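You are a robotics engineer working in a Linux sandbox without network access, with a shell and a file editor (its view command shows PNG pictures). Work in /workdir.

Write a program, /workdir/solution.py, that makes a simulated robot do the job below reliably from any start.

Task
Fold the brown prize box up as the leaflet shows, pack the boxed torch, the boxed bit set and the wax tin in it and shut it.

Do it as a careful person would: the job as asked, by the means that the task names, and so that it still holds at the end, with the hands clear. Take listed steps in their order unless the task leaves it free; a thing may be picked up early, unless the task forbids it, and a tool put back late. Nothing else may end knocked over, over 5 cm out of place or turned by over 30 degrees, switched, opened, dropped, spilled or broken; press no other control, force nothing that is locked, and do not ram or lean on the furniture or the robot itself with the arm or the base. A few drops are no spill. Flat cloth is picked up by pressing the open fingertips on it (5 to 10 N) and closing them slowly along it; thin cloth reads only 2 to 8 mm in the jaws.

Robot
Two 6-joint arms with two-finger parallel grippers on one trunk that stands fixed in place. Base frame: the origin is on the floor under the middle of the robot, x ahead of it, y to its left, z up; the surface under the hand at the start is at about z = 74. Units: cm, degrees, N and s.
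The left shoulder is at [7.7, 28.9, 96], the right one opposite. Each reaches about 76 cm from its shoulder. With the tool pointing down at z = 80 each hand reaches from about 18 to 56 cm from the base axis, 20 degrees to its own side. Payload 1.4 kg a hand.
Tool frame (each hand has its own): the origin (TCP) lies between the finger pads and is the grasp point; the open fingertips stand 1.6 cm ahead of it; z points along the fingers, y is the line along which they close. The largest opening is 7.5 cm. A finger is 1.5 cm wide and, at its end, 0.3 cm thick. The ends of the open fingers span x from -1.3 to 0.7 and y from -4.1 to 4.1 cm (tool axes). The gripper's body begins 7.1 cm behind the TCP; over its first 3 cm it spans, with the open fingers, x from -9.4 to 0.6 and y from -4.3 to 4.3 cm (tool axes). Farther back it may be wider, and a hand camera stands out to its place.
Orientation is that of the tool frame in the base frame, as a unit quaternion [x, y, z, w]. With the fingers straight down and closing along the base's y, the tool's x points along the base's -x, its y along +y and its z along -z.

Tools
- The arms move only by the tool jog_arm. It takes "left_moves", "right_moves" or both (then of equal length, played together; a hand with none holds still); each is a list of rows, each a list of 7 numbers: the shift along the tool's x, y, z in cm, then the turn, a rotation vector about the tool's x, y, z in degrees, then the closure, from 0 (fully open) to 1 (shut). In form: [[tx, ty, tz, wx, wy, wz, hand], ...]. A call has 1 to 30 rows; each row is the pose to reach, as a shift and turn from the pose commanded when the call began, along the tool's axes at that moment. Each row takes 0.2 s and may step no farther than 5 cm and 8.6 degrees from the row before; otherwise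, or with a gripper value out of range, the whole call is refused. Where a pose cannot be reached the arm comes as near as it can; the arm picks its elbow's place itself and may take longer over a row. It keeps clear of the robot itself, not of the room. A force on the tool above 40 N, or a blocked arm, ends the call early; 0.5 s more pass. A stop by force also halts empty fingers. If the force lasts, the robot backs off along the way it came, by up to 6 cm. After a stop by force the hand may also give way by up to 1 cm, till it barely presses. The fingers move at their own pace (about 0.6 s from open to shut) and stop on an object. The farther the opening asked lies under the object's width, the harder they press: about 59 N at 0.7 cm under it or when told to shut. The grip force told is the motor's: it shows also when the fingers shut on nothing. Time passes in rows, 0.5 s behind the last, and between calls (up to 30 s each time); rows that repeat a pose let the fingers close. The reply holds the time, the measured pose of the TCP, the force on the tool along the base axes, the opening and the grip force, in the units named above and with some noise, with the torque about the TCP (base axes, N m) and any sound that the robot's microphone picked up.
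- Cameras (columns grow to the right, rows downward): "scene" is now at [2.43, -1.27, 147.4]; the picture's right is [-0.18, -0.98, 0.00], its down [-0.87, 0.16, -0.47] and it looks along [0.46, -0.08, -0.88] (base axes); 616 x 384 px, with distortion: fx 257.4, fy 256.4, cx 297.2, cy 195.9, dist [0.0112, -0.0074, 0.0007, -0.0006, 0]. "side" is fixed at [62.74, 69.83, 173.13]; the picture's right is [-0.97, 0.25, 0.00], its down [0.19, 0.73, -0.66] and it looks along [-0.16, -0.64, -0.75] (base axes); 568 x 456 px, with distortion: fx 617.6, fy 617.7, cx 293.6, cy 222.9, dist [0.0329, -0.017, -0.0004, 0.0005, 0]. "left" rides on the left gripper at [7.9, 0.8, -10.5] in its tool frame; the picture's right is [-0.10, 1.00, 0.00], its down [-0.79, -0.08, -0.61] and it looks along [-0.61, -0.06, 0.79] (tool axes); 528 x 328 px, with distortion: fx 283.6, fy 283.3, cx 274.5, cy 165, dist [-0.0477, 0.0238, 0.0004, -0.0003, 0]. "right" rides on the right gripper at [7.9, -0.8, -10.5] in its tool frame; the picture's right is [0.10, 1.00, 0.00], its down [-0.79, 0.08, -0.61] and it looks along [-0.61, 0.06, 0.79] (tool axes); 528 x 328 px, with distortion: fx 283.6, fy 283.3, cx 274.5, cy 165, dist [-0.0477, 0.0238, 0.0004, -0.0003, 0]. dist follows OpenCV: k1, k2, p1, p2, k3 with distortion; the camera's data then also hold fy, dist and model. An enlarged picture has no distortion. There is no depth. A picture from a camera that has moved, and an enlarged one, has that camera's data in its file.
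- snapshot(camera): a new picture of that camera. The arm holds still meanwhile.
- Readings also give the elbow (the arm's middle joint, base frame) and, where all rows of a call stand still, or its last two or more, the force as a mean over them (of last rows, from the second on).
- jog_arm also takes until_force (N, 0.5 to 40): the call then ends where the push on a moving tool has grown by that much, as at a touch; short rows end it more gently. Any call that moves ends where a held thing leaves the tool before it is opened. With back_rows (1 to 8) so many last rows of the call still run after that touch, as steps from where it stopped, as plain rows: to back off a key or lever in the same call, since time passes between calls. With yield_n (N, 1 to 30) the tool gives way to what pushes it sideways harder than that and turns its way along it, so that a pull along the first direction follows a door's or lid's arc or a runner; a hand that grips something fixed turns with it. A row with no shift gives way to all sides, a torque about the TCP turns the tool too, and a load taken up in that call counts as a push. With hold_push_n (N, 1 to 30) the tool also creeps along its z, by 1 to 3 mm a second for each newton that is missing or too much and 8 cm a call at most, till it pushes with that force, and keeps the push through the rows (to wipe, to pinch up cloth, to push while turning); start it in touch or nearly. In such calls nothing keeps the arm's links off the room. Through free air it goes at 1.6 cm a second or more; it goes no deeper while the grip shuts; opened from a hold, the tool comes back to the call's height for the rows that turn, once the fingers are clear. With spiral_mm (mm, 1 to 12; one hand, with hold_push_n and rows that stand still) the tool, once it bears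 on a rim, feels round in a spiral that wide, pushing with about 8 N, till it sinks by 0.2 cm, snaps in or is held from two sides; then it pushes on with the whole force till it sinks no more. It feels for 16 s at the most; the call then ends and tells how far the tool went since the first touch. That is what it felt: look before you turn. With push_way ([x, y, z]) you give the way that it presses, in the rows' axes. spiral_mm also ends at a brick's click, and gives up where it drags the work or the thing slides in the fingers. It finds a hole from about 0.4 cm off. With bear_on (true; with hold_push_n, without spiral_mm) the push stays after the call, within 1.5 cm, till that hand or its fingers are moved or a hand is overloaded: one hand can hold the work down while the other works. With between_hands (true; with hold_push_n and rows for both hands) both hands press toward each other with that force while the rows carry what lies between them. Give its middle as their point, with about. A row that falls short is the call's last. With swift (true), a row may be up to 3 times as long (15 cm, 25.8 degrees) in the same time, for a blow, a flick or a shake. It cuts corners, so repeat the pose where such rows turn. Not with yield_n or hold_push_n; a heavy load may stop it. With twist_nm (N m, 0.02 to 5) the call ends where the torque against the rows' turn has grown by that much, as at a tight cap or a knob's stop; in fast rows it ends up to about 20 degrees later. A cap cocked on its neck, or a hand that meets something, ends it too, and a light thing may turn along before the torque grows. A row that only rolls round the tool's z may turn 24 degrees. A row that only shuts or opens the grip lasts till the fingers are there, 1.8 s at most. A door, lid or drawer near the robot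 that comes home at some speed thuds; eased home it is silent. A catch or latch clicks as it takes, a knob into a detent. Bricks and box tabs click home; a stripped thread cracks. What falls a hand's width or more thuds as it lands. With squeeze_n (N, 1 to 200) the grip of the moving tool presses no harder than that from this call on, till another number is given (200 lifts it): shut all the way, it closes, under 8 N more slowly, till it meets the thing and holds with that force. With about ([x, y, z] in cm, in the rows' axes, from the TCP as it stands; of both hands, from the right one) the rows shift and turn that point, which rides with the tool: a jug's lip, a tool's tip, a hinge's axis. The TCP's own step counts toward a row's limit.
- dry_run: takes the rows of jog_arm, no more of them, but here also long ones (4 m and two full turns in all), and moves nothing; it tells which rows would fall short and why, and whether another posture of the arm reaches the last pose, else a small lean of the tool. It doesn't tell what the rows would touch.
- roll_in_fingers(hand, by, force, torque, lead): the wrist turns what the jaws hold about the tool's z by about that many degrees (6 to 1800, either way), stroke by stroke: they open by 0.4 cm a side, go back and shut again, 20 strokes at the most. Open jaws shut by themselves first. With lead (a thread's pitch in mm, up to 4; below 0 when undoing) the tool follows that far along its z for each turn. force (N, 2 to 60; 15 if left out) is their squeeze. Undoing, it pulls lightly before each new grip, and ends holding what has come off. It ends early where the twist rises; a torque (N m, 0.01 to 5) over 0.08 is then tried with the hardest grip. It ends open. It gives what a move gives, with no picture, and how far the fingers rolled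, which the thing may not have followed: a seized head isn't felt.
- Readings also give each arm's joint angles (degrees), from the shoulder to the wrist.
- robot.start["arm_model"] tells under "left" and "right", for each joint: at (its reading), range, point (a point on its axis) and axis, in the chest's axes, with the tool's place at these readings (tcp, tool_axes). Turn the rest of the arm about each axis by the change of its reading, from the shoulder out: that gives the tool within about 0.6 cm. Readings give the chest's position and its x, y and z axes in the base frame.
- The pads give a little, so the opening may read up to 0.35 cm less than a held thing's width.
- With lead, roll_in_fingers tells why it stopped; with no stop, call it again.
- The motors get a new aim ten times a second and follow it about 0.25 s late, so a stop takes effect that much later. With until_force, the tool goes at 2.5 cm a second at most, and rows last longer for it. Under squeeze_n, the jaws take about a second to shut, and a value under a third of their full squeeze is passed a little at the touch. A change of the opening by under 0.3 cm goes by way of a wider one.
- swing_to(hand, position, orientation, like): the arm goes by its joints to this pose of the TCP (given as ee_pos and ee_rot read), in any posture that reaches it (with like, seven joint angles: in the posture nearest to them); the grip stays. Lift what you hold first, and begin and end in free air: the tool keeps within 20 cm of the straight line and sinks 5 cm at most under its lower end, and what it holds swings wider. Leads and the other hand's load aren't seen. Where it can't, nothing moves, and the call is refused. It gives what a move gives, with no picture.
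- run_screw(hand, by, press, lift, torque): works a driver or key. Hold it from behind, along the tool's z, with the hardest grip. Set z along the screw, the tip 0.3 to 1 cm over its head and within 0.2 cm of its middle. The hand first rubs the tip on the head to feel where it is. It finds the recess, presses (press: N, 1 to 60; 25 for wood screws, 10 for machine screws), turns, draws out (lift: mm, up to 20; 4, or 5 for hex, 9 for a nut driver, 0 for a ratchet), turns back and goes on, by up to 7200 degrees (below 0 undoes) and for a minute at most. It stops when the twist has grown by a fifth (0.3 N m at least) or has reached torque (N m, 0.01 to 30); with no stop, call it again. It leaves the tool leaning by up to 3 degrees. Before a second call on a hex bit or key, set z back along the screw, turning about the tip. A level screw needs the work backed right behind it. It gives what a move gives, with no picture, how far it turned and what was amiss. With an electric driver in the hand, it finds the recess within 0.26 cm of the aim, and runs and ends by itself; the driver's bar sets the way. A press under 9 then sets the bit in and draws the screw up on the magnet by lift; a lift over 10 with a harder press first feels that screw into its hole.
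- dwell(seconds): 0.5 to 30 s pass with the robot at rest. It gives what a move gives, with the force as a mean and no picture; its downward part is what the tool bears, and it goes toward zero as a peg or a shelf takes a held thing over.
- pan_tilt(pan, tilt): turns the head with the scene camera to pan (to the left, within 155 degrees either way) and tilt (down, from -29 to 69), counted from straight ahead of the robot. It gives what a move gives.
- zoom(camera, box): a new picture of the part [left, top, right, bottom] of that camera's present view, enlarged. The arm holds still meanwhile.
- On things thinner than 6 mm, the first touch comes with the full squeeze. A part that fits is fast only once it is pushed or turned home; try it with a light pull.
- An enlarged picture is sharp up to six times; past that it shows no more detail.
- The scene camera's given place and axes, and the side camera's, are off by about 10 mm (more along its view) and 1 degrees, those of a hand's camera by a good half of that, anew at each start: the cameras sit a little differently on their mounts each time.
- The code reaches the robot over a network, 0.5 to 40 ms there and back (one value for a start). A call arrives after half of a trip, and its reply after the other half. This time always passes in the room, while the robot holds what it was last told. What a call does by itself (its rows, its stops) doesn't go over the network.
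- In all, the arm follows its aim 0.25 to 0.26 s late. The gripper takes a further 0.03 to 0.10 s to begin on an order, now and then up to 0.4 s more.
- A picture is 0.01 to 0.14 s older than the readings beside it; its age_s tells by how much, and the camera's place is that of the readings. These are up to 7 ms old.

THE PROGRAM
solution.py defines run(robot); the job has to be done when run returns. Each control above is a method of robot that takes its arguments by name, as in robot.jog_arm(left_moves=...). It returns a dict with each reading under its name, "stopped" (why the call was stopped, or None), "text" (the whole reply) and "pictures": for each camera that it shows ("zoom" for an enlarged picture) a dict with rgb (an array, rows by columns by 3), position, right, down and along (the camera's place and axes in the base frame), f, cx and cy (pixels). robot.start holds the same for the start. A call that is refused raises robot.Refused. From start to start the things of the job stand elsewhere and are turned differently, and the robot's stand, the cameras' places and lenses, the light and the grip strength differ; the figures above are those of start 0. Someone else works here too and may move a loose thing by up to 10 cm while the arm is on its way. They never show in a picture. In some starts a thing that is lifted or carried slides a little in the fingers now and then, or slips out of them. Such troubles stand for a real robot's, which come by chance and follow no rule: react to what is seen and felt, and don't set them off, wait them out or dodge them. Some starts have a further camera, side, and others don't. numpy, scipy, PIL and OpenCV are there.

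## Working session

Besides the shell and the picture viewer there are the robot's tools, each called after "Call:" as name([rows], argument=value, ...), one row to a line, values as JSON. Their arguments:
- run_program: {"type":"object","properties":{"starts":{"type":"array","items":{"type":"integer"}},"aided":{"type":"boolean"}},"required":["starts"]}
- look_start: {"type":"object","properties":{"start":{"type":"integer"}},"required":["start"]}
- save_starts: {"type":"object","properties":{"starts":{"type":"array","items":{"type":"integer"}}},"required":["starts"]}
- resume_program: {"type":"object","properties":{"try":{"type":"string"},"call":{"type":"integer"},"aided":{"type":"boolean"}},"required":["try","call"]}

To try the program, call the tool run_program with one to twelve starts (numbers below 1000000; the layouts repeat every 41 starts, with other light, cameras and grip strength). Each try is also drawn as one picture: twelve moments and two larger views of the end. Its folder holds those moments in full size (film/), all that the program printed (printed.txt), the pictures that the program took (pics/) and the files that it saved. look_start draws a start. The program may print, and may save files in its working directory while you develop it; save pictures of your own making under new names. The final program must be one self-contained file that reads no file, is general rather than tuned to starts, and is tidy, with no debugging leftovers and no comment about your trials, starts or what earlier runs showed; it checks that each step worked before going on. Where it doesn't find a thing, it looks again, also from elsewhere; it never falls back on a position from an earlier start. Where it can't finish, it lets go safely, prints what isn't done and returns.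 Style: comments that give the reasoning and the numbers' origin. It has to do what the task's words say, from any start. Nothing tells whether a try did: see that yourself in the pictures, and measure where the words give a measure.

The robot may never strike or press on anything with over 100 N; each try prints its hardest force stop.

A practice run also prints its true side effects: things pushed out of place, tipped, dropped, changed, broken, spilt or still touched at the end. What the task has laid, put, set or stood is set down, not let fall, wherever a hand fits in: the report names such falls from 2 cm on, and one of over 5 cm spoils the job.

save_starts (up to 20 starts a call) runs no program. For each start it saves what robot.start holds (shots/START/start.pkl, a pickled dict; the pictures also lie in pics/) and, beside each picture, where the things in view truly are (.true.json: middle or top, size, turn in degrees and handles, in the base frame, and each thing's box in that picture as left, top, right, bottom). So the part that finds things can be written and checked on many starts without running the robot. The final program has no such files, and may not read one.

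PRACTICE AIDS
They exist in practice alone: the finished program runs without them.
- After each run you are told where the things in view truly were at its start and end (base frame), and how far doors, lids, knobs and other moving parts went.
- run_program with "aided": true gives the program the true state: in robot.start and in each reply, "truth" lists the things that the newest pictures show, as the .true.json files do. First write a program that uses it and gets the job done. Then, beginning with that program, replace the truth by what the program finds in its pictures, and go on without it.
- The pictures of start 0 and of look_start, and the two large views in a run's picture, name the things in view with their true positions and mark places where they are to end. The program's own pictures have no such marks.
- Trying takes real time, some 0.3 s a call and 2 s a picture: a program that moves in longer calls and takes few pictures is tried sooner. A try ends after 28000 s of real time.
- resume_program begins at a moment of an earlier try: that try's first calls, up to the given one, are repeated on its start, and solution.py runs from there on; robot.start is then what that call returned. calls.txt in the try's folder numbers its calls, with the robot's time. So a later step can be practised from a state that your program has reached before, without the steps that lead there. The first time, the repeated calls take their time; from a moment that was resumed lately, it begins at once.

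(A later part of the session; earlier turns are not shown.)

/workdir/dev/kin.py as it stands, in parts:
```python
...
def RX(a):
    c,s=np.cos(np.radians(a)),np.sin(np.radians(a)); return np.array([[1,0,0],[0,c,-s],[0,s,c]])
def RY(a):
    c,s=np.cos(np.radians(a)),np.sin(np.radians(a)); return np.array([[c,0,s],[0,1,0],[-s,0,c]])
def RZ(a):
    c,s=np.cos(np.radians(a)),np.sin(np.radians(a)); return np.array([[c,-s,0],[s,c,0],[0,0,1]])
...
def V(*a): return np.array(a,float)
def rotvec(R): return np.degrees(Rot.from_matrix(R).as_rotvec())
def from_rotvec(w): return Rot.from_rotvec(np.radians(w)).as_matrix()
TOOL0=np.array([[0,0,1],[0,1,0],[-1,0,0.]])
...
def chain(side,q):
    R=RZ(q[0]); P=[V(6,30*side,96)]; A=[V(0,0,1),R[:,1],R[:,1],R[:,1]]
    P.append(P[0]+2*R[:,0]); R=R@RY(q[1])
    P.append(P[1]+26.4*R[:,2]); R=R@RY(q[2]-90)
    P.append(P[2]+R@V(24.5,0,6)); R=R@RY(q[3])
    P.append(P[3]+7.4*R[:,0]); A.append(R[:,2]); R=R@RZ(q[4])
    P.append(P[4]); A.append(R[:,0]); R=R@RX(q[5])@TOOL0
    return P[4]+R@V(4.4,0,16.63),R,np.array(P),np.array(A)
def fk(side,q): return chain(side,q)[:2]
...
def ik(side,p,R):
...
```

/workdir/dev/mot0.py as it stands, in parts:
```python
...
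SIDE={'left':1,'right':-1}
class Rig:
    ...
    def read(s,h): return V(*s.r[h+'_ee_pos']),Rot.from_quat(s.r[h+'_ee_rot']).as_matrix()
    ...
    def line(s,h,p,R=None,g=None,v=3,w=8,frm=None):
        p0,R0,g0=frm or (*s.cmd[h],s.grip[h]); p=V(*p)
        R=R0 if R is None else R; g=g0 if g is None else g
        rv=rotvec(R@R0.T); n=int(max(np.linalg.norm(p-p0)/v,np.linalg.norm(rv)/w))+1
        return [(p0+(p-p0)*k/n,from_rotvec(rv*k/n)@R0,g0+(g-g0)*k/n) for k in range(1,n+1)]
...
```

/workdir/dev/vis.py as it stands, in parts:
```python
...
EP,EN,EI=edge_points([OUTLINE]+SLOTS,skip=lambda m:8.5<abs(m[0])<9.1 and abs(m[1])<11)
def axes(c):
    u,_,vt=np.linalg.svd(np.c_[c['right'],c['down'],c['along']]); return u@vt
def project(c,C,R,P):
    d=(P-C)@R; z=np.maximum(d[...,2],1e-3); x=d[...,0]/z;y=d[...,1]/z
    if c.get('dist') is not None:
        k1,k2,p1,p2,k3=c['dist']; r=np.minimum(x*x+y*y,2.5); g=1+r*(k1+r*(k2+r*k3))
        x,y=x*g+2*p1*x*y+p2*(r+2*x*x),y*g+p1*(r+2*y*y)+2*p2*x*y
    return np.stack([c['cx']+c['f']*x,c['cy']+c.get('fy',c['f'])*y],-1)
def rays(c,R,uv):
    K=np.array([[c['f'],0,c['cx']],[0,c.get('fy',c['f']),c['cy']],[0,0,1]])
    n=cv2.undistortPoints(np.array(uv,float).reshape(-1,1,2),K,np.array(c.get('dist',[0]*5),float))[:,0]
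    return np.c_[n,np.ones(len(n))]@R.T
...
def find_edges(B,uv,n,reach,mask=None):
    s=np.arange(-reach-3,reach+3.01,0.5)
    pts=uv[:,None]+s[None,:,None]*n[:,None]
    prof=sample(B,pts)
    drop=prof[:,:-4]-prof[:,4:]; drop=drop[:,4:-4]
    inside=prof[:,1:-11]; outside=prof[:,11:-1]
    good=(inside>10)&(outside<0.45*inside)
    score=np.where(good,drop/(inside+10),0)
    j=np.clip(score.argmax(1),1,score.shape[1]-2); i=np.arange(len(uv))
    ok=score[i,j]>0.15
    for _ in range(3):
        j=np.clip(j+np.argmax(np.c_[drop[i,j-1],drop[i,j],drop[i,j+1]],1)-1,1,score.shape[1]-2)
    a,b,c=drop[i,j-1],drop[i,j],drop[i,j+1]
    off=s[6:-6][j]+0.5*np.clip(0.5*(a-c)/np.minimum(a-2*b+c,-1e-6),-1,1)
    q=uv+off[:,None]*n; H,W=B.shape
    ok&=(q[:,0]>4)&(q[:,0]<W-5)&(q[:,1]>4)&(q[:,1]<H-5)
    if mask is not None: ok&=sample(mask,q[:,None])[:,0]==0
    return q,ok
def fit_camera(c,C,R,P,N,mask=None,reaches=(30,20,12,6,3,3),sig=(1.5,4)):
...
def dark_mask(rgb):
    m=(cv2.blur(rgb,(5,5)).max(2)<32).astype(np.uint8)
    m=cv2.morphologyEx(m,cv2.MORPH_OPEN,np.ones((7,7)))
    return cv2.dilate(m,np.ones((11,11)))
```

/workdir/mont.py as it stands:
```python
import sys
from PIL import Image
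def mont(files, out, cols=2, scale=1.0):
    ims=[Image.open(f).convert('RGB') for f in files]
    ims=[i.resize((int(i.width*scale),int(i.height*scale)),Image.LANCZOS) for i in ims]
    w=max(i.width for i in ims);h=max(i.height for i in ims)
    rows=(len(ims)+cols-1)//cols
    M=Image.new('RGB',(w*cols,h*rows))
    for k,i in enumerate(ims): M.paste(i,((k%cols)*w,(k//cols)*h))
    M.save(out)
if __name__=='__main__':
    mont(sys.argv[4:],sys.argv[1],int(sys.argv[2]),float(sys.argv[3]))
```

Call:
run_program(starts=[16,2,7], aided=true)

```text
start 16: the program ran to its end; ended at 264 s after 171 calls; force stops 0; side effects: none; picture: runs/009_start16/film.png
truly, at the start (base frame, cm): brown prize box middle [40.1, -11.9, 74.1], turned -177.0 degrees; boxed torch middle [54.6, 19.0, 75.3], turned -179.0 degrees; brown prize box inside top [40.1, -12.1, 74.3], turned -177.0 degrees; boxed bit set middle [30.2, 15.0, 75.0], turned -155.0 degrees; wax tin middle [40.4, 21.6, 75.0], turned 174.0 degrees; brown prize box right side middle [29.4, -12.4, 74.1], turned to 0.0 degrees (shut 90.0, open 0.0); brown prize box right front ear middle [29.0, -2.5, 74.1], turned to -0.0 degrees (shut 90.0, open 0.0); brown prize box right back ear middle [29.8, -22.0, 74.1], turned to 0.0 degrees (shut 90.0, open 0.0); brown prize box front wall middle [39.7, -2.2, 74.1], turned to -0.0 degrees (shut 90.0, open 0.0); steel ball middle [37.3, 32.0, 75.9], turned -90.0 degrees; brown prize box wall top middle [39.5, 0.2, 74.1], turned to 0.0 degrees (shut 90.0, open 0.0); brown prize box inner wall middle [39.4, 2.5, 74.1], turned to 0.0 degrees (shut 90.0, open 0.0); steel ball middle [37.3, 36.0, 75.9], turned -90.0 degrees; brown prize box back wall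 middle [40.5, -21.6, 74.1], turned to -0.0 degrees (shut 90.0, open 0.0); teal cell middle [41.5, 33.8, 75.7], turned -90.0 degrees; thumb nut middle [30.2, 39.5, 74.6], turned -90.0 degrees
truly, at the end (base frame, cm): brown prize box middle [40.1, -11.9, 74.1], turned -177.0 degrees; boxed torch middle [54.6, 19.0, 75.3], turned -179.0 degrees; brown prize box inside top [40.1, -12.1, 74.3], turned -177.0 degrees; boxed bit set middle [30.2, 15.0, 75.0], turned -155.0 degrees; wax tin middle [40.4, 21.6, 75.0], turned 174.0 degrees; thumb nut middle [30.2, 39.5, 74.6], turned -90.0 degrees; steel ball middle [37.3, 32.0, 75.9], turned -90.0 degrees; steel ball middle [37.3, 36.0, 75.9], turned -90.0 degrees; steel ball middle [37.3, 40.0, 75.9], turned -90.0 degrees; thumb nut middle [30.2, 45.5, 74.6], turned -90.0 degrees; teal cell middle [41.5, 33.8, 75.7], turned -90.0 degrees; steel ball middle [37.3, 44.0, 75.9], turned -90.0 degrees; teal cell middle [41.5, 42.2, 75.7], turned -90.0 degrees; brown prize box right lid wing middle [31.2, -31.5, 74.1], turned to 0.0 degrees (shut 90.0, open 0.0); control board middle [46.4, 38.0, 76.8], turned -90.0 degrees; parts rest middle [45.5, 38.0, 74.8], turned -90.0 degrees
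truly, parts that move: brown prize box right side turns from 90 (shut) to 0 (open) degrees: 0 at the start, 0 to 0 on the way, 0 at the end; brown prize box right front ear turns from 90 (shut) to 0 (open) degrees: -0 at the start, -0 to -0 on the way, -0 at the end; brown prize box right back ear turns from 90 (shut) to 0 (open) degrees: 0 at the start, 0 to 0 on the way, 0 at the end; brown prize box front wall turns from 90 (shut) to 0 (open) degrees: -0 at the start, -0 to -0 on the way, -0 at the end; brown prize box wall top turns from 90 (shut) to 0 (open) degrees: 0 at the start, 0 to 0 on the way, 0 at the end; brown prize box inner wall turns from 90 (shut) to 0 (open) degrees: 0 at the start, 0 to 0 on the way, 0 at the end; brown prize box back wall turns from 90 (shut) to 0 (open) degrees: -0 at the start, -0 to -0 on the way, -0 at the end; brown prize box right lid wing turns from 90 (shut) to 0 (open) degrees: 0 at the start, 0 to 0 on the way, 0 at the end

start 2: the program ran to its end; ended at 255 s after 171 calls; force stops 0; side effects: none; picture: runs/009_start2/film.png
truly, at the start (base frame, cm): brown prize box middle [36.6, -7.3, 74.1], turned -177.0 degrees; boxed torch middle [52.9, 19.3, 75.3], turned 51.0 degrees; brown prize box inside top [36.6, -7.4, 74.3], turned -177.0 degrees; boxed bit set middle [33.6, 14.9, 75.0], turned 17.0 degrees; wax tin middle [23.4, 13.2, 75.0], turned -109.0 degrees; brown prize box right side middle [25.9, -7.8, 74.1], turned to 0.0 degrees (shut 90.0, open 0.0); brown prize box right front ear middle [25.4, 2.0, 74.1], turned to -0.0 degrees (shut 90.0, open 0.0); brown prize box front wall middle [36.1, 2.5, 74.1], turned to -0.0 degrees (shut 90.0, open 0.0); brown prize box wall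 top middle [36.0, 4.8, 74.1], turned to 0.0 degrees (shut 90.0, open 0.0); brown prize box right back ear middle [26.5, -17.5, 74.1], turned to 0.0 degrees (shut 90.0, open 0.0); steel ball middle [32.3, 32.0, 75.9], turned -90.0 degrees; brown prize box inner wall middle [35.9, 7.2, 74.1], turned to 0.0 degrees (shut 90.0, open 0.0); teal cell middle [36.5, 33.8, 75.7], turned -90.0 degrees; brown prize box back wall middle [37.2, -17.0, 74.1], turned to -0.0 degrees (shut 90.0, open 0.0); steel ball middle [32.3, 36.0, 75.9], turned -90.0 degrees; steel ball middle [32.3, 40.0, 75.9], turned -90.0 degrees
truly, at the end (base frame, cm): brown prize box middle [36.6, -7.3, 74.1], turned -177.0 degrees; boxed torch middle [52.9, 19.3, 75.3], turned 51.0 degrees; brown prize box inside top [36.6, -7.4, 74.3], turned -177.0 degrees; boxed bit set middle [34.1, 16.0, 75.0], turned 25.0 degrees; wax tin middle [23.4, 13.2, 75.0], turned -109.0 degrees; steel ball middle [32.3, 32.0, 75.9], turned -90.0 degrees; steel ball middle [32.3, 36.0, 75.9], turned -90.0 degrees; thumb nut middle [25.2, 39.5, 74.6], turned -90.0 degrees; steel ball middle [32.3, 40.0, 75.9], turned -90.0 degrees; teal cell middle [36.5, 33.8, 75.7], turned -90.0 degrees; steel ball middle [32.3, 44.0, 75.9], turned -90.0 degrees; thumb nut middle [25.2, 45.5, 74.6], turned -90.0 degrees; teal cell middle [36.5, 42.2, 75.7], turned -90.0 degrees; control board middle [41.4, 38.0, 76.8], turned -90.0 degrees; parts rest middle [40.5, 38.0, 74.8], turned -90.0 degrees; cell cover middle [47.3, 38.0, 75.9], turned -90.0 degrees
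truly, parts that move: brown prize box right side turns from 90 (shut) to 0 (open) degrees: 0 at the start, 0 to 0 on the way, 0 at the end; brown prize box right front ear turns from 90 (shut) to 0 (open) degrees: -0 at the start, -0 to -0 on the way, -0 at the end; brown prize box front wall turns from 90 (shut) to 0 (open) degrees: -0 at the start, -0 to -0 on the way, -0 at the end; brown prize box wall top turns from 90 (shut) to 0 (open) degrees: 0 at the start, 0 to 0 on the way, 0 at the end; brown prize box right back ear turns from 90 (shut) to 0 (open) degrees: 0 at the start, 0 to 0 on the way, 0 at the end; brown prize box inner wall turns from 90 (shut) to 0 (open) degrees: 0 at the start, 0 to 0 on the way, 0 at the end; brown prize box back wall turns from 90 (shut) to 0 (open) degrees: -0 at the start, -0 to -0 on the way, -0 at the end; brown prize box left side turns from 90 (shut) to 0 (open) degrees: 0 at the start, 0 to 0 on the way, 0 at the end
  >> left hand out of reach, approached as far as the arm can: row 11 (row 11: the arm would meet the robot's body; short by 2.0 cm and 8.0 degrees)
  >> right hand out of reach, approached as far as the arm can: row 12 (row 12: the arm would meet the robot's body; short by 1.5 cm and 7.0 degrees)

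start 7: the program ran to its end; ended at 255 s after 171 calls; force stops 0; side effects: none; picture: runs/009_start7/film.png
truly, at the start (base frame, cm): brown prize box middle [43.5, -7.5, 74.1], turned -177.0 degrees; boxed torch middle [53.2, 10.6, 75.3], turned -22.0 degrees; brown prize box inside top [43.5, -7.6, 74.3], turned -177.0 degrees; boxed bit set middle [38.7, 13.6, 75.0], turned -152.0 degrees; wax tin middle [57.6, 19.9, 75.0], turned -107.0 degrees; brown prize box right side middle [32.8, -8.0, 74.1], turned to 0.0 degrees (shut 90.0, open 0.0); brown prize box right front ear middle [32.3, 1.9, 74.1], turned to -0.0 degrees (shut 90.0, open 0.0); brown prize box right back ear middle [33.2, -17.6, 74.1], turned to 0.0 degrees (shut 90.0, open 0.0); brown prize box front wall middle [43.0, 2.3, 74.1], turned to -0.0 degrees (shut 90.0, open 0.0); brown prize box wall top middle [42.9, 4.6, 74.1], turned to 0.0 degrees (shut 90.0, open 0.0); brown prize box back wall middle [43.9, -17.2, 74.1], turned to -0.0 degrees (shut 90.0, open 0.0); brown prize box inner wall middle [42.8, 7.0, 74.1], turned to 0.0 degrees (shut 90.0, open 0.0); brown prize box right lid wing middle [34.6, -27.1, 74.1], turned to 0.0 degrees (shut 90.0, open 0.0); brown prize box left side middle [54.2, -7.0, 74.1], turned to 0.0 degrees (shut 90.0, open 0.0); brown prize box lid middle [44.4, -26.4, 74.1], turned to 0.0 degrees (shut 90.0, open 0.0); brown prize box left front ear middle [53.7, 2.9, 74.1], turned to -0.0 degrees (shut 90.0, open 0.0)
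truly, at the end (base frame, cm): brown prize box middle [43.5, -7.5, 74.1], turned -177.0 degrees; boxed torch middle [53.2, 10.6, 75.3], turned -22.0 degrees; brown prize box inside top [43.5, -7.6, 74.3], turned -177.0 degrees; boxed bit set middle [38.7, 13.6, 75.0], turned -152.0 degrees; wax tin middle [57.6, 19.9, 75.0], turned -107.0 degrees; thumb nut middle [35.2, 39.5, 74.6], turned -90.0 degrees; steel ball middle [42.3, 32.0, 75.9], turned -90.0 degrees; steel ball middle [42.3, 36.0, 75.9], turned -90.0 degrees; thumb nut middle [35.2, 45.5, 74.6], turned -90.0 degrees; steel ball middle [42.3, 40.0, 75.9], turned -90.0 degrees; teal cell middle [46.5, 33.8, 75.7], turned -90.0 degrees; teal cell middle [46.5, 42.2, 75.7], turned -90.0 degrees; control board middle [51.4, 38.0, 76.8], turned -90.0 degrees; brown prize box right lid wing middle [34.6, -27.1, 74.1], turned to 0.0 degrees (shut 90.0, open 0.0); parts rest middle [50.5, 38.0, 74.8], turned -90.0 degrees; brown prize box lid flap middle [44.8, -35.1, 74.1], turned to 0.0 degrees (shut 90.0, open 0.0)
truly, parts that move: brown prize box right side turns from 90 (shut) to 0 (open) degrees: 0 at the start, 0 to 0 on the way, 0 at the end; brown prize box right front ear turns from 90 (shut) to 0 (open) degrees: -0 at the start, -0 to -0 on the way, -0 at the end; brown prize box right back ear turns from 90 (shut) to 0 (open) degrees: 0 at the start, 0 to 0 on the way, 0 at the end; brown prize box front wall turns from 90 (shut) to 0 (open) degrees: -0 at the start, -0 to -0 on the way, -0 at the end; brown prize box wall top turns from 90 (shut) to 0 (open) degrees: 0 at the start, 0 to 0 on the way, 0 at the end; brown prize box back wall turns from 90 (shut) to 0 (open) degrees: -0 at the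 start, -0 to -0 on the way, -0 at the end; brown prize box inner wall turns from 90 (shut) to 0 (open) degrees: 0 at the start, 0 to 0 on the way, 0 at the end; brown prize box right lid wing turns from 90 (shut) to 0 (open) degrees: 0 at the start, 0 to 0 on the way, 0 at the end
```

```bash
cd /workdir; ls runs | tail -3; d=runs/009_start16; python3 mont.py tmp/a.png 4 0.85 $(ls $d/pics/*left.png | tail -4) $(ls $d/pics/*right.png | tail -4)
```

```text
009_start16
009_start2
009_start7
```

```bash
cd /workdir && cat > tmp/a4.py <<'EOF'
import pickle,sys
exec(open('dev/kin.py').read());exec(open('dev/vis.py').read());exec(open('dev/mot0.py').read())
np.set_printoptions(precision=2,suppress=True,linewidth=170)
REF={'right front ear':(-10.69,9.88),'right back ear':(-10.7,-9.66),'right side':(-10.71,0),'inner wall':(0,14.47),'wall top':(0,12.11),'front wall':(0,9.72),'right lid wing':(-9.82,-19.2),'back wall':(0,-9.72),'lid':(0,-18.94),'left side':(10.71,0),'left front ear':(10.69,9.88),'left back ear':(10.7,-9.66),'left lid wing':(9.82,-19.2),'':(0,0)}
def fine_frame(L):
    T={}
    for l in L:
        for t in l['r'].get('truth',[]):
            if t['name'].startswith('brown') and t['name'][16:] in REF: T[t['name'][16:]]=t['centre'][:2]
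    A=np.array([REF[k] for k in T]);B=np.array(list(T.values()))
    x=least_squares(lambda x:(A@RZ(x[2])[:2,:2].T+x[:2]-B).ravel(),[40,0,0]).x
    return V(x[0],x[1],74),RZ(x[2])
if __name__=='__main__':
  D={}
  for s in (16,2,7):
    L=pickle.load(open(f'runs/009_start{s}/log.pkl','rb')); O,Rb=fine_frame(L)
    P=O+V(0,0,.3)+EP@Rb.T;N=EN@Rb.T
    for h,sd in SIDE.items():
        views=[];dR=np.eye(3);dC=np.zeros(3);qp=None
        for k,l in enumerate(L):
            if l['kind']=='snap' and l['cam']==h:
                c=l['r']['pictures'][h]; r=L[k-1]['r']
                best=None
                for a,b in ((dC,dR),(0*dC,np.eye(3))):
                    C,R,i=fit_camera(c,c['position']+a,b@axes(c),P,N,dark_mask(c['rgb']),reaches=(40,30,20,12,6,3,3))
                    n=(abs(i['res'])<0.7).sum()
                    if best is None or n>best[0]: best=(n,C,R,i)
                n,C,R,i=best
                dR=R@axes(c).T;dC=C-c['position']
                p=V(*r[h+'_ee_pos']);Rt=Rot.from_quat(r[h+'_ee_rot']).as_matrix()
                q=ik(sd,p,Rt); ok=i['ok'].copy(); ok[ok]=abs(i['res'])<1.5
                views.append(dict(q=q,dq=q-(qp if qp is not None else q),c={k:v for k,v in c.items() if k!='rgb'},C=C,R=R,P=P[ok],uv=i['q'][ok],n=i['n'][ok],I=EI[ok],N=N[ok],he=(Rt.T@(c['position']-p),Rt.T@axes(c)),frac=n/i['ok'].sum(),cmd=ik(sd,*l['cmd'][h])));qp=q
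        D[s,h]=views; print(s,h,min(v['frac'] for v in views),min(len(v['P']) for v in views),np.mean([v['he'][0] for v in views],0).round(3).tolist(),np.mean([v['he'][1] for v in views],0).round(4).tolist())
  pickle.dump(D,open('tmp/views.pkl','wb'))
EOF
python3 tmp/a4.py; cat > tmp/a5.py <<'EOF'
import pickle,sys
exec(open('dev/kin.py').read());exec(open('dev/vis.py').read());exec(open('dev/mot0.py').read())
np.set_printoptions(precision=2,suppress=True,linewidth=200)
D=pickle.load(open('tmp/views.pkl','rb'))
def grav(sd,q):
    p,R,P,A=chain(sd,q)
    M=[(1.2,(P[1]+P[2])/2,1),(0.9,(P[2]+P[3])/2,2),(0.45,P[3],3),(0.4,P[4]+2*A[4],3),(0.9,P[4]+6*R[:,2],5)]
    return np.array([sum(m*9.81*np.cross(c-P[j],[0,0,-1])@A[j]/100 for m,c,k in M if k>=j) for j in range(6)])
TIP=V(0,0,1.6)
for key,views in D.items():
    sd=SIDE[key[1]]; views=[v for v in views[:37] if v['frac']>0.75]
    hp=np.mean([v['he'][0] for v in views],0);hR=Rot.from_matrix(np.mean([v['he'][1] for v in views],0)).as_matrix()
    for v in views:
        Rt=axes(v['c'])@hR.T; v['q']=ik(sd,v['c']['position']-Rt@hp,Rt); v['g']=grav(sd,v['q'])
        f=lambda x:((project(v['c'],v['C']+x[:3],from_rotvec(x[3:])@v['R'],v['P'])-v['uv'])*v['n']).sum(1)
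        J=np.array([(f(e*1e-3)-f(0*e))*1e3 for e in np.eye(6)]).T
        cov=np.linalg.inv(J.T@J/1.0**2); v['cov']=cov
        v['W']=np.linalg.cholesky(np.linalg.inv(cov+np.diag([.03]*3+[.08]*3)**2)).T
    for terms in ('','g','gb','gbs','gbst'):
        def model(x,v):
            q=v['q']+x[:6]+x[12:18]*v['g']+x[18:24]*np.tanh(v['dq']/1)+x[24:30]*np.tanh(v['g']/0.1)
            p,R=fk(sd,q); B=from_rotvec([*x[30:32],0]); o=V(6,30*sd,90); p=o+B@(p-o)+x[32:35];R=B@R
            return p+R@(hp+x[6:9]),R@from_rotvec(x[9:12])@hR
        sig=np.r_[[3]*6,[.5]*3,[.6]*3,[1 if 'g' in terms else 1e-3]*6,[1 if 'b' in terms else 1e-3]*6,[1 if 's' in terms else 1e-3]*6,[1 if 't' in terms else 1e-3]*5]
        def err(x,v):
            C,R=model(x,v);return np.r_[C-v['C'],rotvec(R@v['R'].T)]
        r=least_squares(lambda y:np.r_[np.concatenate([v['W']@err(y*sig,v) for v in views]),y],np.zeros(35),loss='soft_l1');x=r.x*sig
        t=hR.T@(TIP-hp)
        e=np.array([(lambda C,R:C+R@t-v['C']-v['R']@t)(*model(x,v)) for v in views])
        print(key,terms.ljust(4),'cost %.0f'%r.cost,'tip',e.std(0),'rot',np.array([err(x,v)[3:] for v in views]).std(0))
        if terms in('gbst',): print('     off',x[:6],'he',x[6:12],'\n     g',x[12:18],'b',x[18:24],'s',x[24:30],'t',x[30:])
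EOF
python3 tmp/a5.py
```

```text
16 left 0.8242677824267782 84 [7.955, 0.759, -10.434] [[-0.0972, -0.7872, -0.609], [0.9953, -0.0766, -0.0598], [0.0004, -0.6119, 0.7909]]
16 right 0.8241758241758241 58 [7.982, -0.729, -10.403] [[0.0974, -0.7874, -0.6087], [0.9952, 0.077, 0.0597], [-0.0001, -0.6117, 0.7911]]
2 left 0.8163265306122449 77 [7.889, 0.794, -10.392] [[-0.0975, -0.787, -0.6091], [0.9952, -0.0775, -0.0592], [-0.0006, -0.612, 0.7908]]
2 right 0.8391608391608392 61 [7.878, -0.808, -10.352] [[0.0974, -0.7868, -0.6095], [0.9952, 0.0769, 0.0598], [-0.0002, -0.6124, 0.7905]]
7 left 0.8188976377952756 76 [7.959, 0.779, -10.447] [[-0.098, -0.7871, -0.609], [0.9952, -0.0773, -0.0602], [0.0003, -0.612, 0.7909]]
7 right 0.8131868131868132 45 [7.928, -0.707, -10.414] [[0.0969, -0.7872, -0.609], [0.9953, 0.0764, 0.0595], [-0.0003, -0.6119, 0.7909]]
(16, 'left')      cost 744 tip [0.26 0.31 0.17] rot [0.5  0.96 0.32]
(16, 'left') g    cost 594 tip [0.21 0.29 0.15] rot [0.59 0.79 0.31]
(16, 'left') gb   cost 544 tip [0.21 0.27 0.15] rot [0.61 0.77 0.29]
(16, 'left') gbs  cost 542 tip [0.22 0.26 0.15] rot [0.6  0.77 0.29]
(16, 'left') gbst cost 135 tip [0.13 0.09 0.1 ] rot [0.28 0.38 0.2 ]
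     off [-0.5   0.47 -0.45  5.3  -0.55 -4.64] he [ 0.34 -0.2   0.07 -0.24  0.11 -0.04] 
     g [ 0.    0.03  0.13  0.25  0.31 -0.  ] b [-0.15 -0.07 -0.06 -0.08 -0.03 -0.04] s [-0.    0.05 -0.05  0.3   0.13 -0.  ] t [-0.49 -1.1   2.39  0.73 -0.35]
(16, 'right')      cost 502 tip [0.33 0.3  0.16] rot [0.34 0.37 0.25]
(16, 'right') g    cost 407 tip [0.25 0.28 0.16] rot [0.3  0.4  0.26]
(16, 'right') gb   cost 326 tip [0.22 0.23 0.15] rot [0.31 0.38 0.23]
(16, 'right') gbs  cost 323 tip [0.21 0.23 0.16] rot [0.3  0.38 0.23]
(16, 'right') gbst cost 86 tip [0.11 0.1  0.08] rot [0.19 0.32 0.21]
     off [ 0.98  0.    0.32  1.04 -2.73 -1.06] he [ 0.76  0.12 -0.48  0.46 -0.23 -0.09] 
     g [ 0.    0.05  0.04  0.31  0.53 -0.  ] b [-0.18 -0.08 -0.01 -0.   -0.07 -0.07] s [ 0.    0.    0.04  0.17  0.13 -0.  ] t [-0.01 -0.99  0.92  0.37 -0.08]
(2, 'left')      cost 424 tip [0.21 0.19 0.25] rot [0.26 0.52 0.29]
(2, 'left') g    cost 372 tip [0.19 0.16 0.24] rot [0.25 0.51 0.29]
(2, 'left') gb   cost 317 tip [0.16 0.13 0.24] rot [0.25 0.52 0.21]
(2, 'left') gbs  cost 317 tip [0.15 0.13 0.24] rot [0.25 0.52 0.21]
(2, 'left') gbst cost 132 tip [0.14 0.12 0.14] rot [0.19 0.43 0.16]
     off [ 0.41  0.99 -0.31 -0.72 -1.74 -2.37] he [-0.74  0.37  0.71 -0.38  0.02 -0.18] 
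     g [ 0.    0.04  0.07  0.36  0.89 -0.  ] b [-0.17 -0.06 -0.03 -0.03 -0.06 -0.04] s [-0.    0.11 -0.03  0.3   0.03 -0.  ] t [ 0.02 -1.79 -0.23  0.35 -0.08]
(2, 'right')      cost 374 tip [0.15 0.15 0.22] rot [0.53 0.41 0.32]
(2, 'right') g    cost 290 tip [0.14 0.14 0.13] rot [0.47 0.41 0.32]
(2, 'right') gb   cost 253 tip [0.12 0.14 0.13] rot [0.51 0.4  0.25]
(2, 'right') gbs  cost 252 tip [0.12 0.14 0.14] rot [0.5  0.4  0.25]
(2, 'right') gbst cost 67 tip [0.09 0.09 0.07] rot [0.23 0.31 0.21]
     off [ 0.35  0.24  0.32 -1.32 -1.01  0.26] he [ 0.36 -0.03 -0.01 -0.1  -0.35  0.01] 
     g [ 0.    0.06  0.02  0.25  0.43 -0.  ] b [-0.17 -0.02 -0.   -0.02 -0.04 -0.07] s [ 0.    0.03  0.04  0.19  0.21 -0.  ] t [-0.12 -1.4  -0.39  0.23  0.04]
(7, 'left')      cost 510 tip [0.21 0.28 0.2 ] rot [0.36 0.77 0.28]
(7, 'left') g    cost 416 tip [0.17 0.24 0.21] rot [0.42 0.62 0.28]
(7, 'left') gb   cost 359 tip [0.16 0.21 0.2 ] rot [0.41 0.63 0.23]
(7, 'left') gbs  cost 358 tip [0.16 0.21 0.2 ] rot [0.41 0.63 0.22]
(7, 'left') gbst cost 123 tip [0.15 0.1  0.14] rot [0.26 0.5  0.19]
     off [ 0.27  0.23 -0.33  3.25 -1.84  0.67] he [ 0.1  -0.01  0.48  0.3  -0.32  0.03] 
     g [0.   0.03 0.13 0.37 0.7  0.  ] b [-0.15 -0.04 -0.01 -0.04 -0.03 -0.04] s [-0.    0.03 -0.04  0.17  0.07  0.  ] t [ 0.07 -0.99  1.55  0.22 -0.26]
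(7, 'right')      cost 830 tip [0.48 0.47 0.3 ] rot [0.8  0.52 0.27]
(7, 'right') g    cost 569 tip [0.3 0.4 0.2] rot [0.97 0.73 0.28]
(7, 'right') gb   cost 561 tip [0.28 0.39 0.2 ] rot [1.   0.75 0.33]
(7, 'right') gbs  cost 559 tip [0.28 0.39 0.19] rot [1.   0.76 0.31]
(7, 'right') gbst cost 99 tip [0.12 0.17 0.12] rot [0.74 0.43 0.22]
     off [ 0.13  0.05 -0.42 -5.58  0.12 -0.53] he [-0.53 -0.02 -0.06 -0.34 -0.51 -0.01] 
     g [-0.    0.07  0.11  0.23  0.84 -0.  ] b [-0.15 -0.01 -0.02 -0.07 -0.09 -0.02] s [ 0.    0.01 -0.05  0.14  0.07  0.  ] t [-0.39 -1.35 -2.22 -0.11  0.18]
```

```bash
cd /workdir && cat > tmp/a6.py <<'EOF'
import pickle,sys
exec(open('dev/kin.py').read());exec(open('dev/vis.py').read());exec(open('dev/mot0.py').read())
np.set_printoptions(precision=3,suppress=True,linewidth=200)
D=pickle.load(open('tmp/views.pkl','rb'))
# linear: per-edge offset+slope (mirror-symmetric), pixel bias and intrinsics per camera; view poses eliminated
mids={i:EP[EI==i].mean(0) for i in set(EI)}
keyf=lambda i:(round(abs(mids[i][0]),1),round(mids[i][1],1))
keys=sorted({keyf(i) for i in mids},key=lambda k:-k[1]); ne=len(keys)
A=[];b=[]
for ci,(key,views) in enumerate(D.items()):
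    for v in views:
        c=v['c'];f=lambda x,P=v['P'],c=c:((project(c,v['C']+x[:3],from_rotvec(x[3:])@v['R'],P)-v['uv'])*v['n']).sum(1)
        z=np.zeros(6);r=f(z);J=np.array([(f(e*1e-3)-r)*1e3 for e in np.eye(6)]).T
        dn=(f(z,v['P']+1e-3*v['N'])-r)*1e3
        M=np.zeros((len(r),2*ne+6*5))
        for k,i in enumerate(v['I']):
            j=keys.index(keyf(i));d=v['P'][k]-mids[i];t=np.cross(v['N'][k],[0,0,1])@d*np.sign(round(mids[i][0],1))
            M[k,j]=dn[k];M[k,ne+j]=dn[k]*t
        o=2*ne+5*ci;M[:,o]=1
        for a,ch in enumerate(({'f':c['f']+1,'fy':c['fy']+1},{'cx':c['cx']+1},{'cy':c['cy']+1},{'dist':np.array(c['dist'])+[.01,0,0,0,0]})): M[:,o+1+a]=f(z,c={**c,**ch})-r
        Q=np.eye(len(r))-J@np.linalg.pinv(J);A.append(Q@M);b.append(-Q@r)
A=np.vstack(A);b=np.concatenate(b)
lam=np.r_[[5]*ne,[5]*ne,[.01]*30]
x=np.linalg.solve(A.T@A+np.diag(lam**2),A.T@b);print(b.std(),(A@x-b).std())
print([(k,round(x[j],3),round(x[ne+j],3)) for j,k in enumerate(keys)].__repr__().replace('np.float64',''))
print(x[2*ne:].reshape(6,5))
EOF
python3 tmp/a6.py;  d=runs/009_start16; python3 mont.py tmp/a.png 4 0.85 $(ls $d/pics/*left.png | tail -4) $(ls runs/009_start7/pics/*right.png | tail -4)
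```

```text
0.32246783881935237 0.17098732369486142
[(((4.8), (16.5)), (0.028), (0.0)), (((0.0), (16.2)), (0.049), (0.0)), (((7.3), (16.2)), (0.053), (0.0)), (((8.2), (14.0)), (0.094), (-0.004)), (((10.3), (12.5)), (0.052), (0.0)), (((12.1), (11.5)), (-0.027), (0.0)), (((12.5), (8.9)), (-0.023), (-0.001)), (((4.8), (7.2)), (0.049), (0.0)), (((4.8), (6.7)), (-0.001), (0.0)), (((12.8), (0.0)), (-0.057), (-0.0)), (((12.6), (-8.8)), (-0.051), (0.0)), (((12.1), (-11.1)), (-0.02), (0.0)), (((10.3), (-12.1)), (0.105), (0.0)), (((8.8), (-12.6)), (0.02), (-0.0)), (((9.8), (-13.2)), (-0.037), (-0.0)), (((10.5), (-14.2)), (-0.071), (-0.001)), (((11.2), (-15.4)), (-0.06), (-0.001)), (((11.5), (-20.1)), (-0.038), (-0.001)), (((9.9), (-24.7)), (-0.015), (0.0)), (((7.1), (-27.7)), (-0.021), (-0.0)), (((0.0), (-29.3)), (-0.02), (0.0))]
[[ 0.151 -0.712 -0.476 -0.643  0.084]
 [ 0.118 -0.571 -0.433 -0.889 -0.045]
 [ 0.124 -0.84  -0.373 -0.842 -0.033]
 [ 0.115 -0.019 -0.415 -0.451 -0.015]
 [ 0.077 -0.733 -0.417 -0.751  0.04 ]
 [ 0.036 -0.706 -0.228 -0.662  0.001]]
```

View /workdir/tmp/a.png

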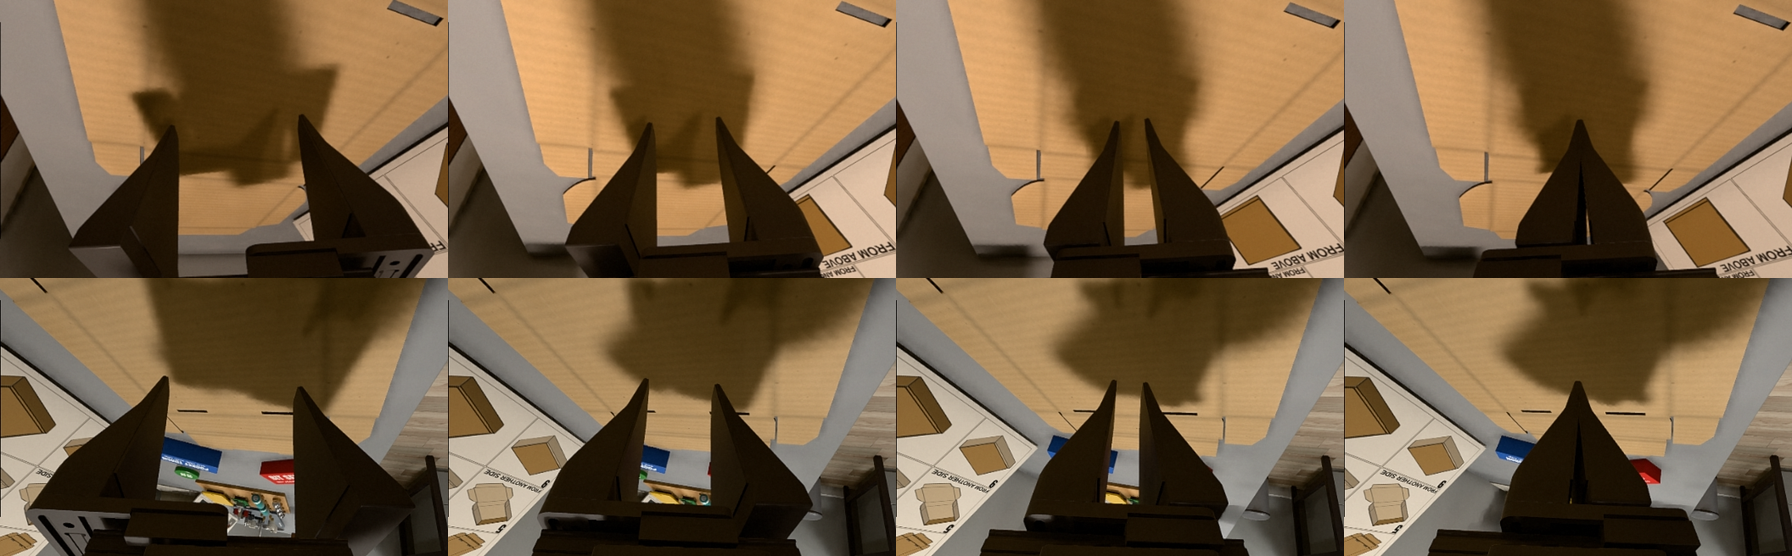

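```bash
cd /workdir && python3 - <<'EOF'
import re
s=open('dev/vis.py').read()
s=re.sub(r"HALF=.*","HALF=[(3.0,16.21),(3.3,16.51),(6.3,16.51),(6.62,16.21),(8.06,16.21),(8.46,11.76),(8.8,11.76),(8.8,7.67),(9.02,7.33),(9.02,12.52),(11.52,12.52),(12.51,10.52),(12.51,7.33),(12.70,7.33),(12.70,-7.33),(12.51,-7.33),(12.51,-10.22),(11.5,-12.18),(9.02,-12.18),(9.02,-7.33),(8.66,-7.66),(8.66,-11.76),(8.26,-11.76),(8.26,-12.38),(9.33,-12.82),(10.13,-13.62),(10.83,-14.73),(11.46,-16.05),(11.46,-24.1),(8.26,-25.33),(8.26,-26.12),(7.68,-26.12),(6.5,-29.28)]",s,1)
s=s.replace("7.18","7.13").replace("c['cx']+c['f']*x,c['cy']+","c['cx']-.5+c['f']*x,c['cy']-.5+").replace("0,c['cx']],","0,c['cx']-.5],").replace("c['cy']],[0,0,1]","c['cy']-.5],[0,0,1]").replace("q=uv+off[:,None]*n","q=uv+(off[:,None]-0.1)*n")
open('dev/vis.py','w').write(s)
EOF
python3 tmp/a4.py | cut -c1-30; cat > tmp/a7.py <<'EOF'
exec(open('tmp/a5.py').read().split('for key,views')[0])
def fkx(sd,q,L,A):
    # L: extra translations after each joint, A: extra small rotations before each joint
    R=from_rotvec(A[0]);p=V(6,30*sd,90)+L[0];R=R@RZ(q[0]);p=p+R@(V(2,0,6)+L[1])
    R=R@from_rotvec(A[1])@RY(q[1]);p=p+R@(V(0,0,26.4)+L[2])
    R=R@from_rotvec(A[2])@RY(q[2]-90);p=p+R@(V(24.5,0,6)+L[3])
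    R=R@from_rotvec(A[3])@RY(q[3]);p=p+R@(V(7.4,0,0)+L[4])
    R=R@from_rotvec(A[4])@RZ(q[4]);p=p+R@L[5]
    R=R@from_rotvec(A[5])@RX(q[5])@TOOL0
    return p+R@V(4.4,0,16.63),R
G={'off':[3]*6,'he':[.5]*3+[.6]*3,'g':[1]*6,'b':[1]*6,'s':[1]*6,'T':[2]*3,'B':[1,1,0],'L':[.3]*15,'A':[1]*15,'k':[.03]*6}
for key,views in D.items():
    sd=SIDE[key[1]]; views=[v for v in views[:37] if v['frac']>0.75]
    hp=np.mean([v['he'][0] for v in views],0);hR=Rot.from_matrix(np.mean([v['he'][1] for v in views],0)).as_matrix()
    for v in views:
        Rt=axes(v['c'])@hR.T; v['q']=ik(sd,v['c']['position']-Rt@hp,Rt); v['g']=grav(sd,v['q'])
        f=lambda x:((project(v['c'],v['C']+x[:3],from_rotvec(x[3:])@v['R'],v['P'])-v['uv'])*v['n']).sum(1)
        J=np.array([(f(e*1e-3)-f(0*e))*1e3 for e in np.eye(6)]).T
        cov=np.linalg.inv(J.T@J/0.6**2)
        v['W']=np.linalg.cholesky(np.linalg.inv(cov+np.diag([.03]*3+[.08]*3)**2)).T
    qm=np.mean([v['q'] for v in views],0)
    for terms in sys.argv[1:]:
        sig=np.concatenate([np.array(G[k])*(k in('off','he') or k in terms) for k in G]);on=sig>0
        def un(y):
            x=np.zeros(len(sig));x[on]=y*sig[on];return dict(zip(G,np.split(x,np.cumsum([len(a) for a in G.values()])[:-1])))
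        def model(x,v):
            q=v['q']+x['off']+x['g']*v['g']+x['b']*np.tanh(v['dq']/1)+x['s']*np.tanh(v['g']/0.1)+x['k']*(v['q']-qm)
            p,R=fkx(sd,q,np.r_[x['T'],x['L']].reshape(6,3),np.r_[x['B'],x['A']].reshape(6,3))
            return p+R@(hp+x['he'][:3]),R@from_rotvec(x['he'][3:])@hR
        def err(x,v):
            C,R=model(x,v);return np.r_[C-v['C'],rotvec(R@v['R'].T)]
        def F(y):
            x=un(y);return np.r_[np.concatenate([v['W']@err(x,v) for v in views]),y]
        y=np.zeros(on.sum())
        for it in range(2):
            r=F(y);J=np.array([(F(y+e*1e-3)-r)*1e3 for e in np.eye(len(y))]).T
            y=y+least_squares(lambda d:r+J@d,0*y,jac=lambda d:J.copy(),loss='soft_l1').x
        x=un(y);t=hR.T@(TIP-hp)
        e=np.array([(lambda C,R:C+R@t-v['C']-v['R']@t)(*model(x,v)) for v in views])
        print(key,terms.ljust(8),'chi %.0f'%(F(y)**2).sum(),'tip',e.std(0),'rot',np.array([err(x,v)[3:] for v in views]).std(0))
        if terms==sys.argv[-1]: print('    ',*[f'{k}{x[k]}' for k in G if abs(x[k]).max()>0])
EOF
python3 tmp/a7.py gbsT gbsTB gbsTBL gbsTBA gbsTBLAk gbsTBk
```

```text
16 left 0.9481481481481482 84 
16 right 0.6285714285714286 55
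2 left 0.9285714285714286 75 [
2 right 0.9575757575757575 60 
7 left 0.9366197183098591 76 [
7 right 0.9285714285714286 43 
(16, 'left') gbsT     chi 395 tip [0.07 0.07 0.08] rot [0.18 0.19 0.11]
(16, 'left') gbsTB    chi 262 tip [0.07 0.06 0.05] rot [0.14 0.18 0.12]
(16, 'left') gbsTBL   chi 212 tip [0.07 0.05 0.05] rot [0.14 0.18 0.11]
(16, 'left') gbsTBA   chi 227 tip [0.07 0.06 0.05] rot [0.15 0.16 0.1 ]
(16, 'left') gbsTBLAk chi 178 tip [0.06 0.05 0.04] rot [0.15 0.16 0.1 ]
(16, 'left') gbsTBk   chi 225 tip [0.07 0.05 0.05] rot [0.15 0.18 0.12]
     off[-0.47 -0.25  1.07  5.18 -0.56 -4.56] he[ 0.39 -0.22 -0.05 -0.2   0.11 -0.03] g[-0.    0.03 -0.05  0.55 -0.04  0.  ] b[-0.17 -0.07 -0.03 -0.05 -0.06 -0.04] s[ 0.   -0.03  0.11  0.16  0.21  0.  ] T[ 2.57  0.55 -0.44] B[-0.34 -0.76  0.  ] k[ 0.   -0.   -0.01  0.    0.   -0.  ]
(16, 'right') gbsT     chi 179 tip [0.08 0.06 0.05] rot [0.13 0.26 0.08]
(16, 'right') gbsTB    chi 101 tip [0.07 0.05 0.04] rot [0.07 0.24 0.08]
(16, 'right') gbsTBL   chi 72 tip [0.06 0.04 0.04] rot [0.06 0.23 0.08]
(16, 'right') gbsTBA   chi 87 tip [0.07 0.04 0.04] rot [0.07 0.24 0.08]
(16, 'right') gbsTBLAk chi 66 tip [0.06 0.04 0.04] rot [0.06 0.23 0.07]
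(16, 'right') gbsTBk   chi 85 tip [0.06 0.04 0.04] rot [0.07 0.23 0.08]
     off[ 0.9  -0.47  0.77  1.08 -2.78 -1.16] he[ 0.78  0.09 -0.52  0.47 -0.25 -0.08] g[-0.    0.03 -0.    0.25  0.15  0.  ] b[-0.15 -0.07 -0.01 -0.04 -0.05 -0.06] s[ 0.   -0.05  0.08  0.15  0.12  0.  ] T[ 1.05  0.37 -0.17] B[ 0.08 -0.53  0.  ] k[-0.   -0.   -0.01 -0.   -0.   -0.  ]
(2, 'left') gbsT     chi 1436 tip [0.09 0.1  0.2 ] rot [0.2  0.17 0.19]
(2, 'left') gbsTB    chi 131 tip [0.06 0.06 0.06] rot [0.11 0.1  0.09]
(2, 'left') gbsTBL   chi 77 tip [0.05 0.03 0.06] rot [0.12 0.1  0.09]
(2, 'left') gbsTBA   chi 111 tip [0.06 0.05 0.06] rot [0.11 0.1  0.09]
(2, 'left') gbsTBLAk chi 65 tip [0.05 0.03 0.05] rot [0.11 0.1  0.09]
(2, 'left') gbsTBk   chi 82 tip [0.05 0.04 0.06] rot [0.11 0.11 0.09]
     off[ 0.39  0.53  0.37 -0.75 -1.77 -2.35] he[-0.69  0.37  0.55 -0.34 -0.03 -0.18] g[ 0.    0.08 -0.03  0.28 -0.36 -0.  ] b[-0.16 -0.05 -0.02 -0.02 -0.04 -0.03] s[ 0.    0.06  0.04  0.24  0.1  -0.  ] T[-0.07  0.24 -0.09] B[ 0.1  -1.61  0.  ] k[-0.   -0.01 -0.01 -0.   -0.01  0.  ]
(2, 'right') gbsT     chi 586 tip [0.07 0.07 0.09] rot [0.21 0.23 0.13]
(2, 'right') gbsTB    chi 102 tip [0.05 0.05 0.03] rot [0.12 0.12 0.11]
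(2, 'right') gbsTBL   chi 74 tip [0.05 0.04 0.03] rot [0.09 0.13 0.11]
(2, 'right') gbsTBA   chi 88 tip [0.05 0.05 0.03] rot [0.11 0.12 0.11]
(2, 'right') gbsTBLAk chi 69 tip [0.05 0.04 0.03] rot [0.09 0.13 0.11]
(2, 'right') gbsTBk   chi 84 tip [0.05 0.04 0.03] rot [0.11 0.12 0.11]
     off[ 0.33  0.57  0.42 -1.58 -0.99  0.22] he[ 0.34 -0.04  0.   -0.04 -0.33  0.02] g[-0.   -0.04  0.06  0.13 -0.06 -0.  ] b[-0.16 -0.03 -0.01 -0.01 -0.03 -0.04] s[0.   0.06 0.05 0.17 0.13 0.  ] T[-0.33  0.18  0.08] B[-0.08 -1.07  0.  ] k[-0.    0.01 -0.01 -0.   -0.   -0.  ]
(7, 'left') gbsT     chi 479 tip [0.06 0.07 0.11] rot [0.1  0.14 0.09]
(7, 'left') gbsTB    chi 174 tip [0.06 0.06 0.04] rot [0.08 0.12 0.08]
(7, 'left') gbsTBL   chi 110 tip [0.05 0.04 0.04] rot [0.08 0.12 0.07]
(7, 'left') gbsTBA   chi 146 tip [0.06 0.05 0.04] rot [0.08 0.13 0.06]
(7, 'left') gbsTBLAk chi 92 tip [0.05 0.04 0.04] rot [0.09 0.12 0.05]
(7, 'left') gbsTBk   chi 141 tip [0.05 0.05 0.04] rot [0.08 0.13 0.08]
     off[ 0.38 -0.09  0.66  3.1  -1.87  0.82] he[ 0.16 -0.02  0.36  0.34 -0.33  0.04] g[-0.    0.01  0.04  0.17 -0.04 -0.  ] b[-0.16 -0.06 -0.   -0.02 -0.04 -0.04] s[-0.   -0.01  0.07  0.2   0.08 -0.  ] T[ 1.71  0.01 -0.26] B[ 0.16 -0.67  0.  ] k[-0.   -0.   -0.01 -0.01 -0.01 -0.  ]
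(7, 'right') gbsT     chi 809 tip [0.1  0.09 0.13] rot [0.28 0.23 0.13]
(7, 'right') gbsTB    chi 223 tip [0.08 0.08 0.04] rot [0.19 0.17 0.09]
(7, 'right') gbsTBL   chi 131 tip [0.06 0.07 0.03] rot [0.21 0.16 0.08]
(7, 'right') gbsTBA   chi 197 tip [0.08 0.07 0.04] rot [0.19 0.17 0.09]
(7, 'right') gbsTBLAk chi 119 tip [0.06 0.07 0.03] rot [0.21 0.14 0.09]
(7, 'right') gbsTBk   chi 153 tip [0.07 0.07 0.03] rot [0.2  0.16 0.09]
     off[ 0.09  0.14  0.82 -5.75  0.11 -0.6 ] he[-0.53 -0.04 -0.13 -0.29 -0.51 -0.  ] g[ 0.    0.01 -0.08  0.35  0.23  0.  ] b[-0.14 -0.02 -0.02 -0.05 -0.09 -0.02] s[-0.    0.01  0.09  0.11  0.09 -0.  ] T[-2.09 -0.13  0.1 ] B[-0.31 -0.95  0.  ] k[-0.   -0.   -0.01 -0.01 -0.   -0.  ]<stdin>:3: DeprecationWarning: 'count' is passed as positional argument
```

```bash
cd /workdir && cat > tmp/a8.py <<'EOF'
exec(open('tmp/a5.py').read().split('for key,views')[0])
import cv2
im=np.full((620,1800,3),255,np.uint8)
for ci,(key,views) in enumerate(D.items()):
    if key[0]==2: continue
    sd=SIDE[key[1]];views=views[1:36]
    e=np.array([v['cmd']-v['q'] for v in views]);dq=np.array([v['dq'] for v in views]);g=np.array([grav(sd,v['q']) for v in views])
    o=[]
    for j in range(6):
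        m=abs(dq[:,j])>1.5
        A=np.c_[np.ones(len(e)),np.sign(dq[:,j]),g[:,j]][m];x=np.linalg.lstsq(A,e[m,j],rcond=1e-3)[0];o.append(f'{x} {(A@x-e[m,j]).std():.2f}')
        for a,b,gg in zip(dq[:,j],e[:,j],g[:,j]):
            col=[(255,0,0),(0,150,0),0,0,(0,0,255),(0,0,0)][ci]
            cv2.circle(im,(int(300*j+150+np.clip(a,-70,70)*2),int(150-b*70)),2,col,-1)
            cv2.circle(im,(int(300*j+(150+gg*50 if j not in(1,2) else gg*20)),int(460-b*70)),2,col,-1 if a>0 else 1)
    print(key,*o)
for j in range(6): cv2.line(im,(300*j,0),(300*j,620),0)
for y in (80,150,220,390,460,530): cv2.line(im,(0,y),(1800,y),(190,190,190))
cv2.imwrite('tmp/a.png',im)
EOF
python3 tmp/a8.py
```

```text
(16, 'left') [0.02 0.24 0.  ] 0.13 [ 0.52  0.98 -0.06] 0.22 [ 1.04  0.48 -0.19] 0.42 [ 0.03  0.27 -0.21] 0.45 [-0.    0.59 -0.28] 0.12 [ 0.01  0.39 -0.  ] 0.17
(16, 'right') [-0.03  0.21  0.  ] 0.14 [ 0.27  0.83 -0.04] 0.21 [ 0.86  0.46 -0.18] 0.21 [0.   0.56 0.04] 0.22 [ 0.03  0.62 -0.01] 0.12 [-0.05  0.51 -0.  ] 0.20
(7, 'left') [0.02 0.19 0.  ] 0.07 [-0.46  0.88  0.04] 0.33 [ 0.28  0.54 -0.06] 0.35 [-0.22  0.66  0.44] 0.34 [-0.02  0.49 -0.28] 0.16 [0.02 0.51 0.  ] 0.12
(7, 'right') [-0.01  0.19  0.  ] 0.09 [ 0.34  0.78 -0.04] 0.20 [-1.63  0.54  0.31] 0.25 [ 0.11  0.43 -0.26] 0.28 [-0.01  0.54  0.07] 0.13 [-0.   0.4  0. ] 0.16
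```

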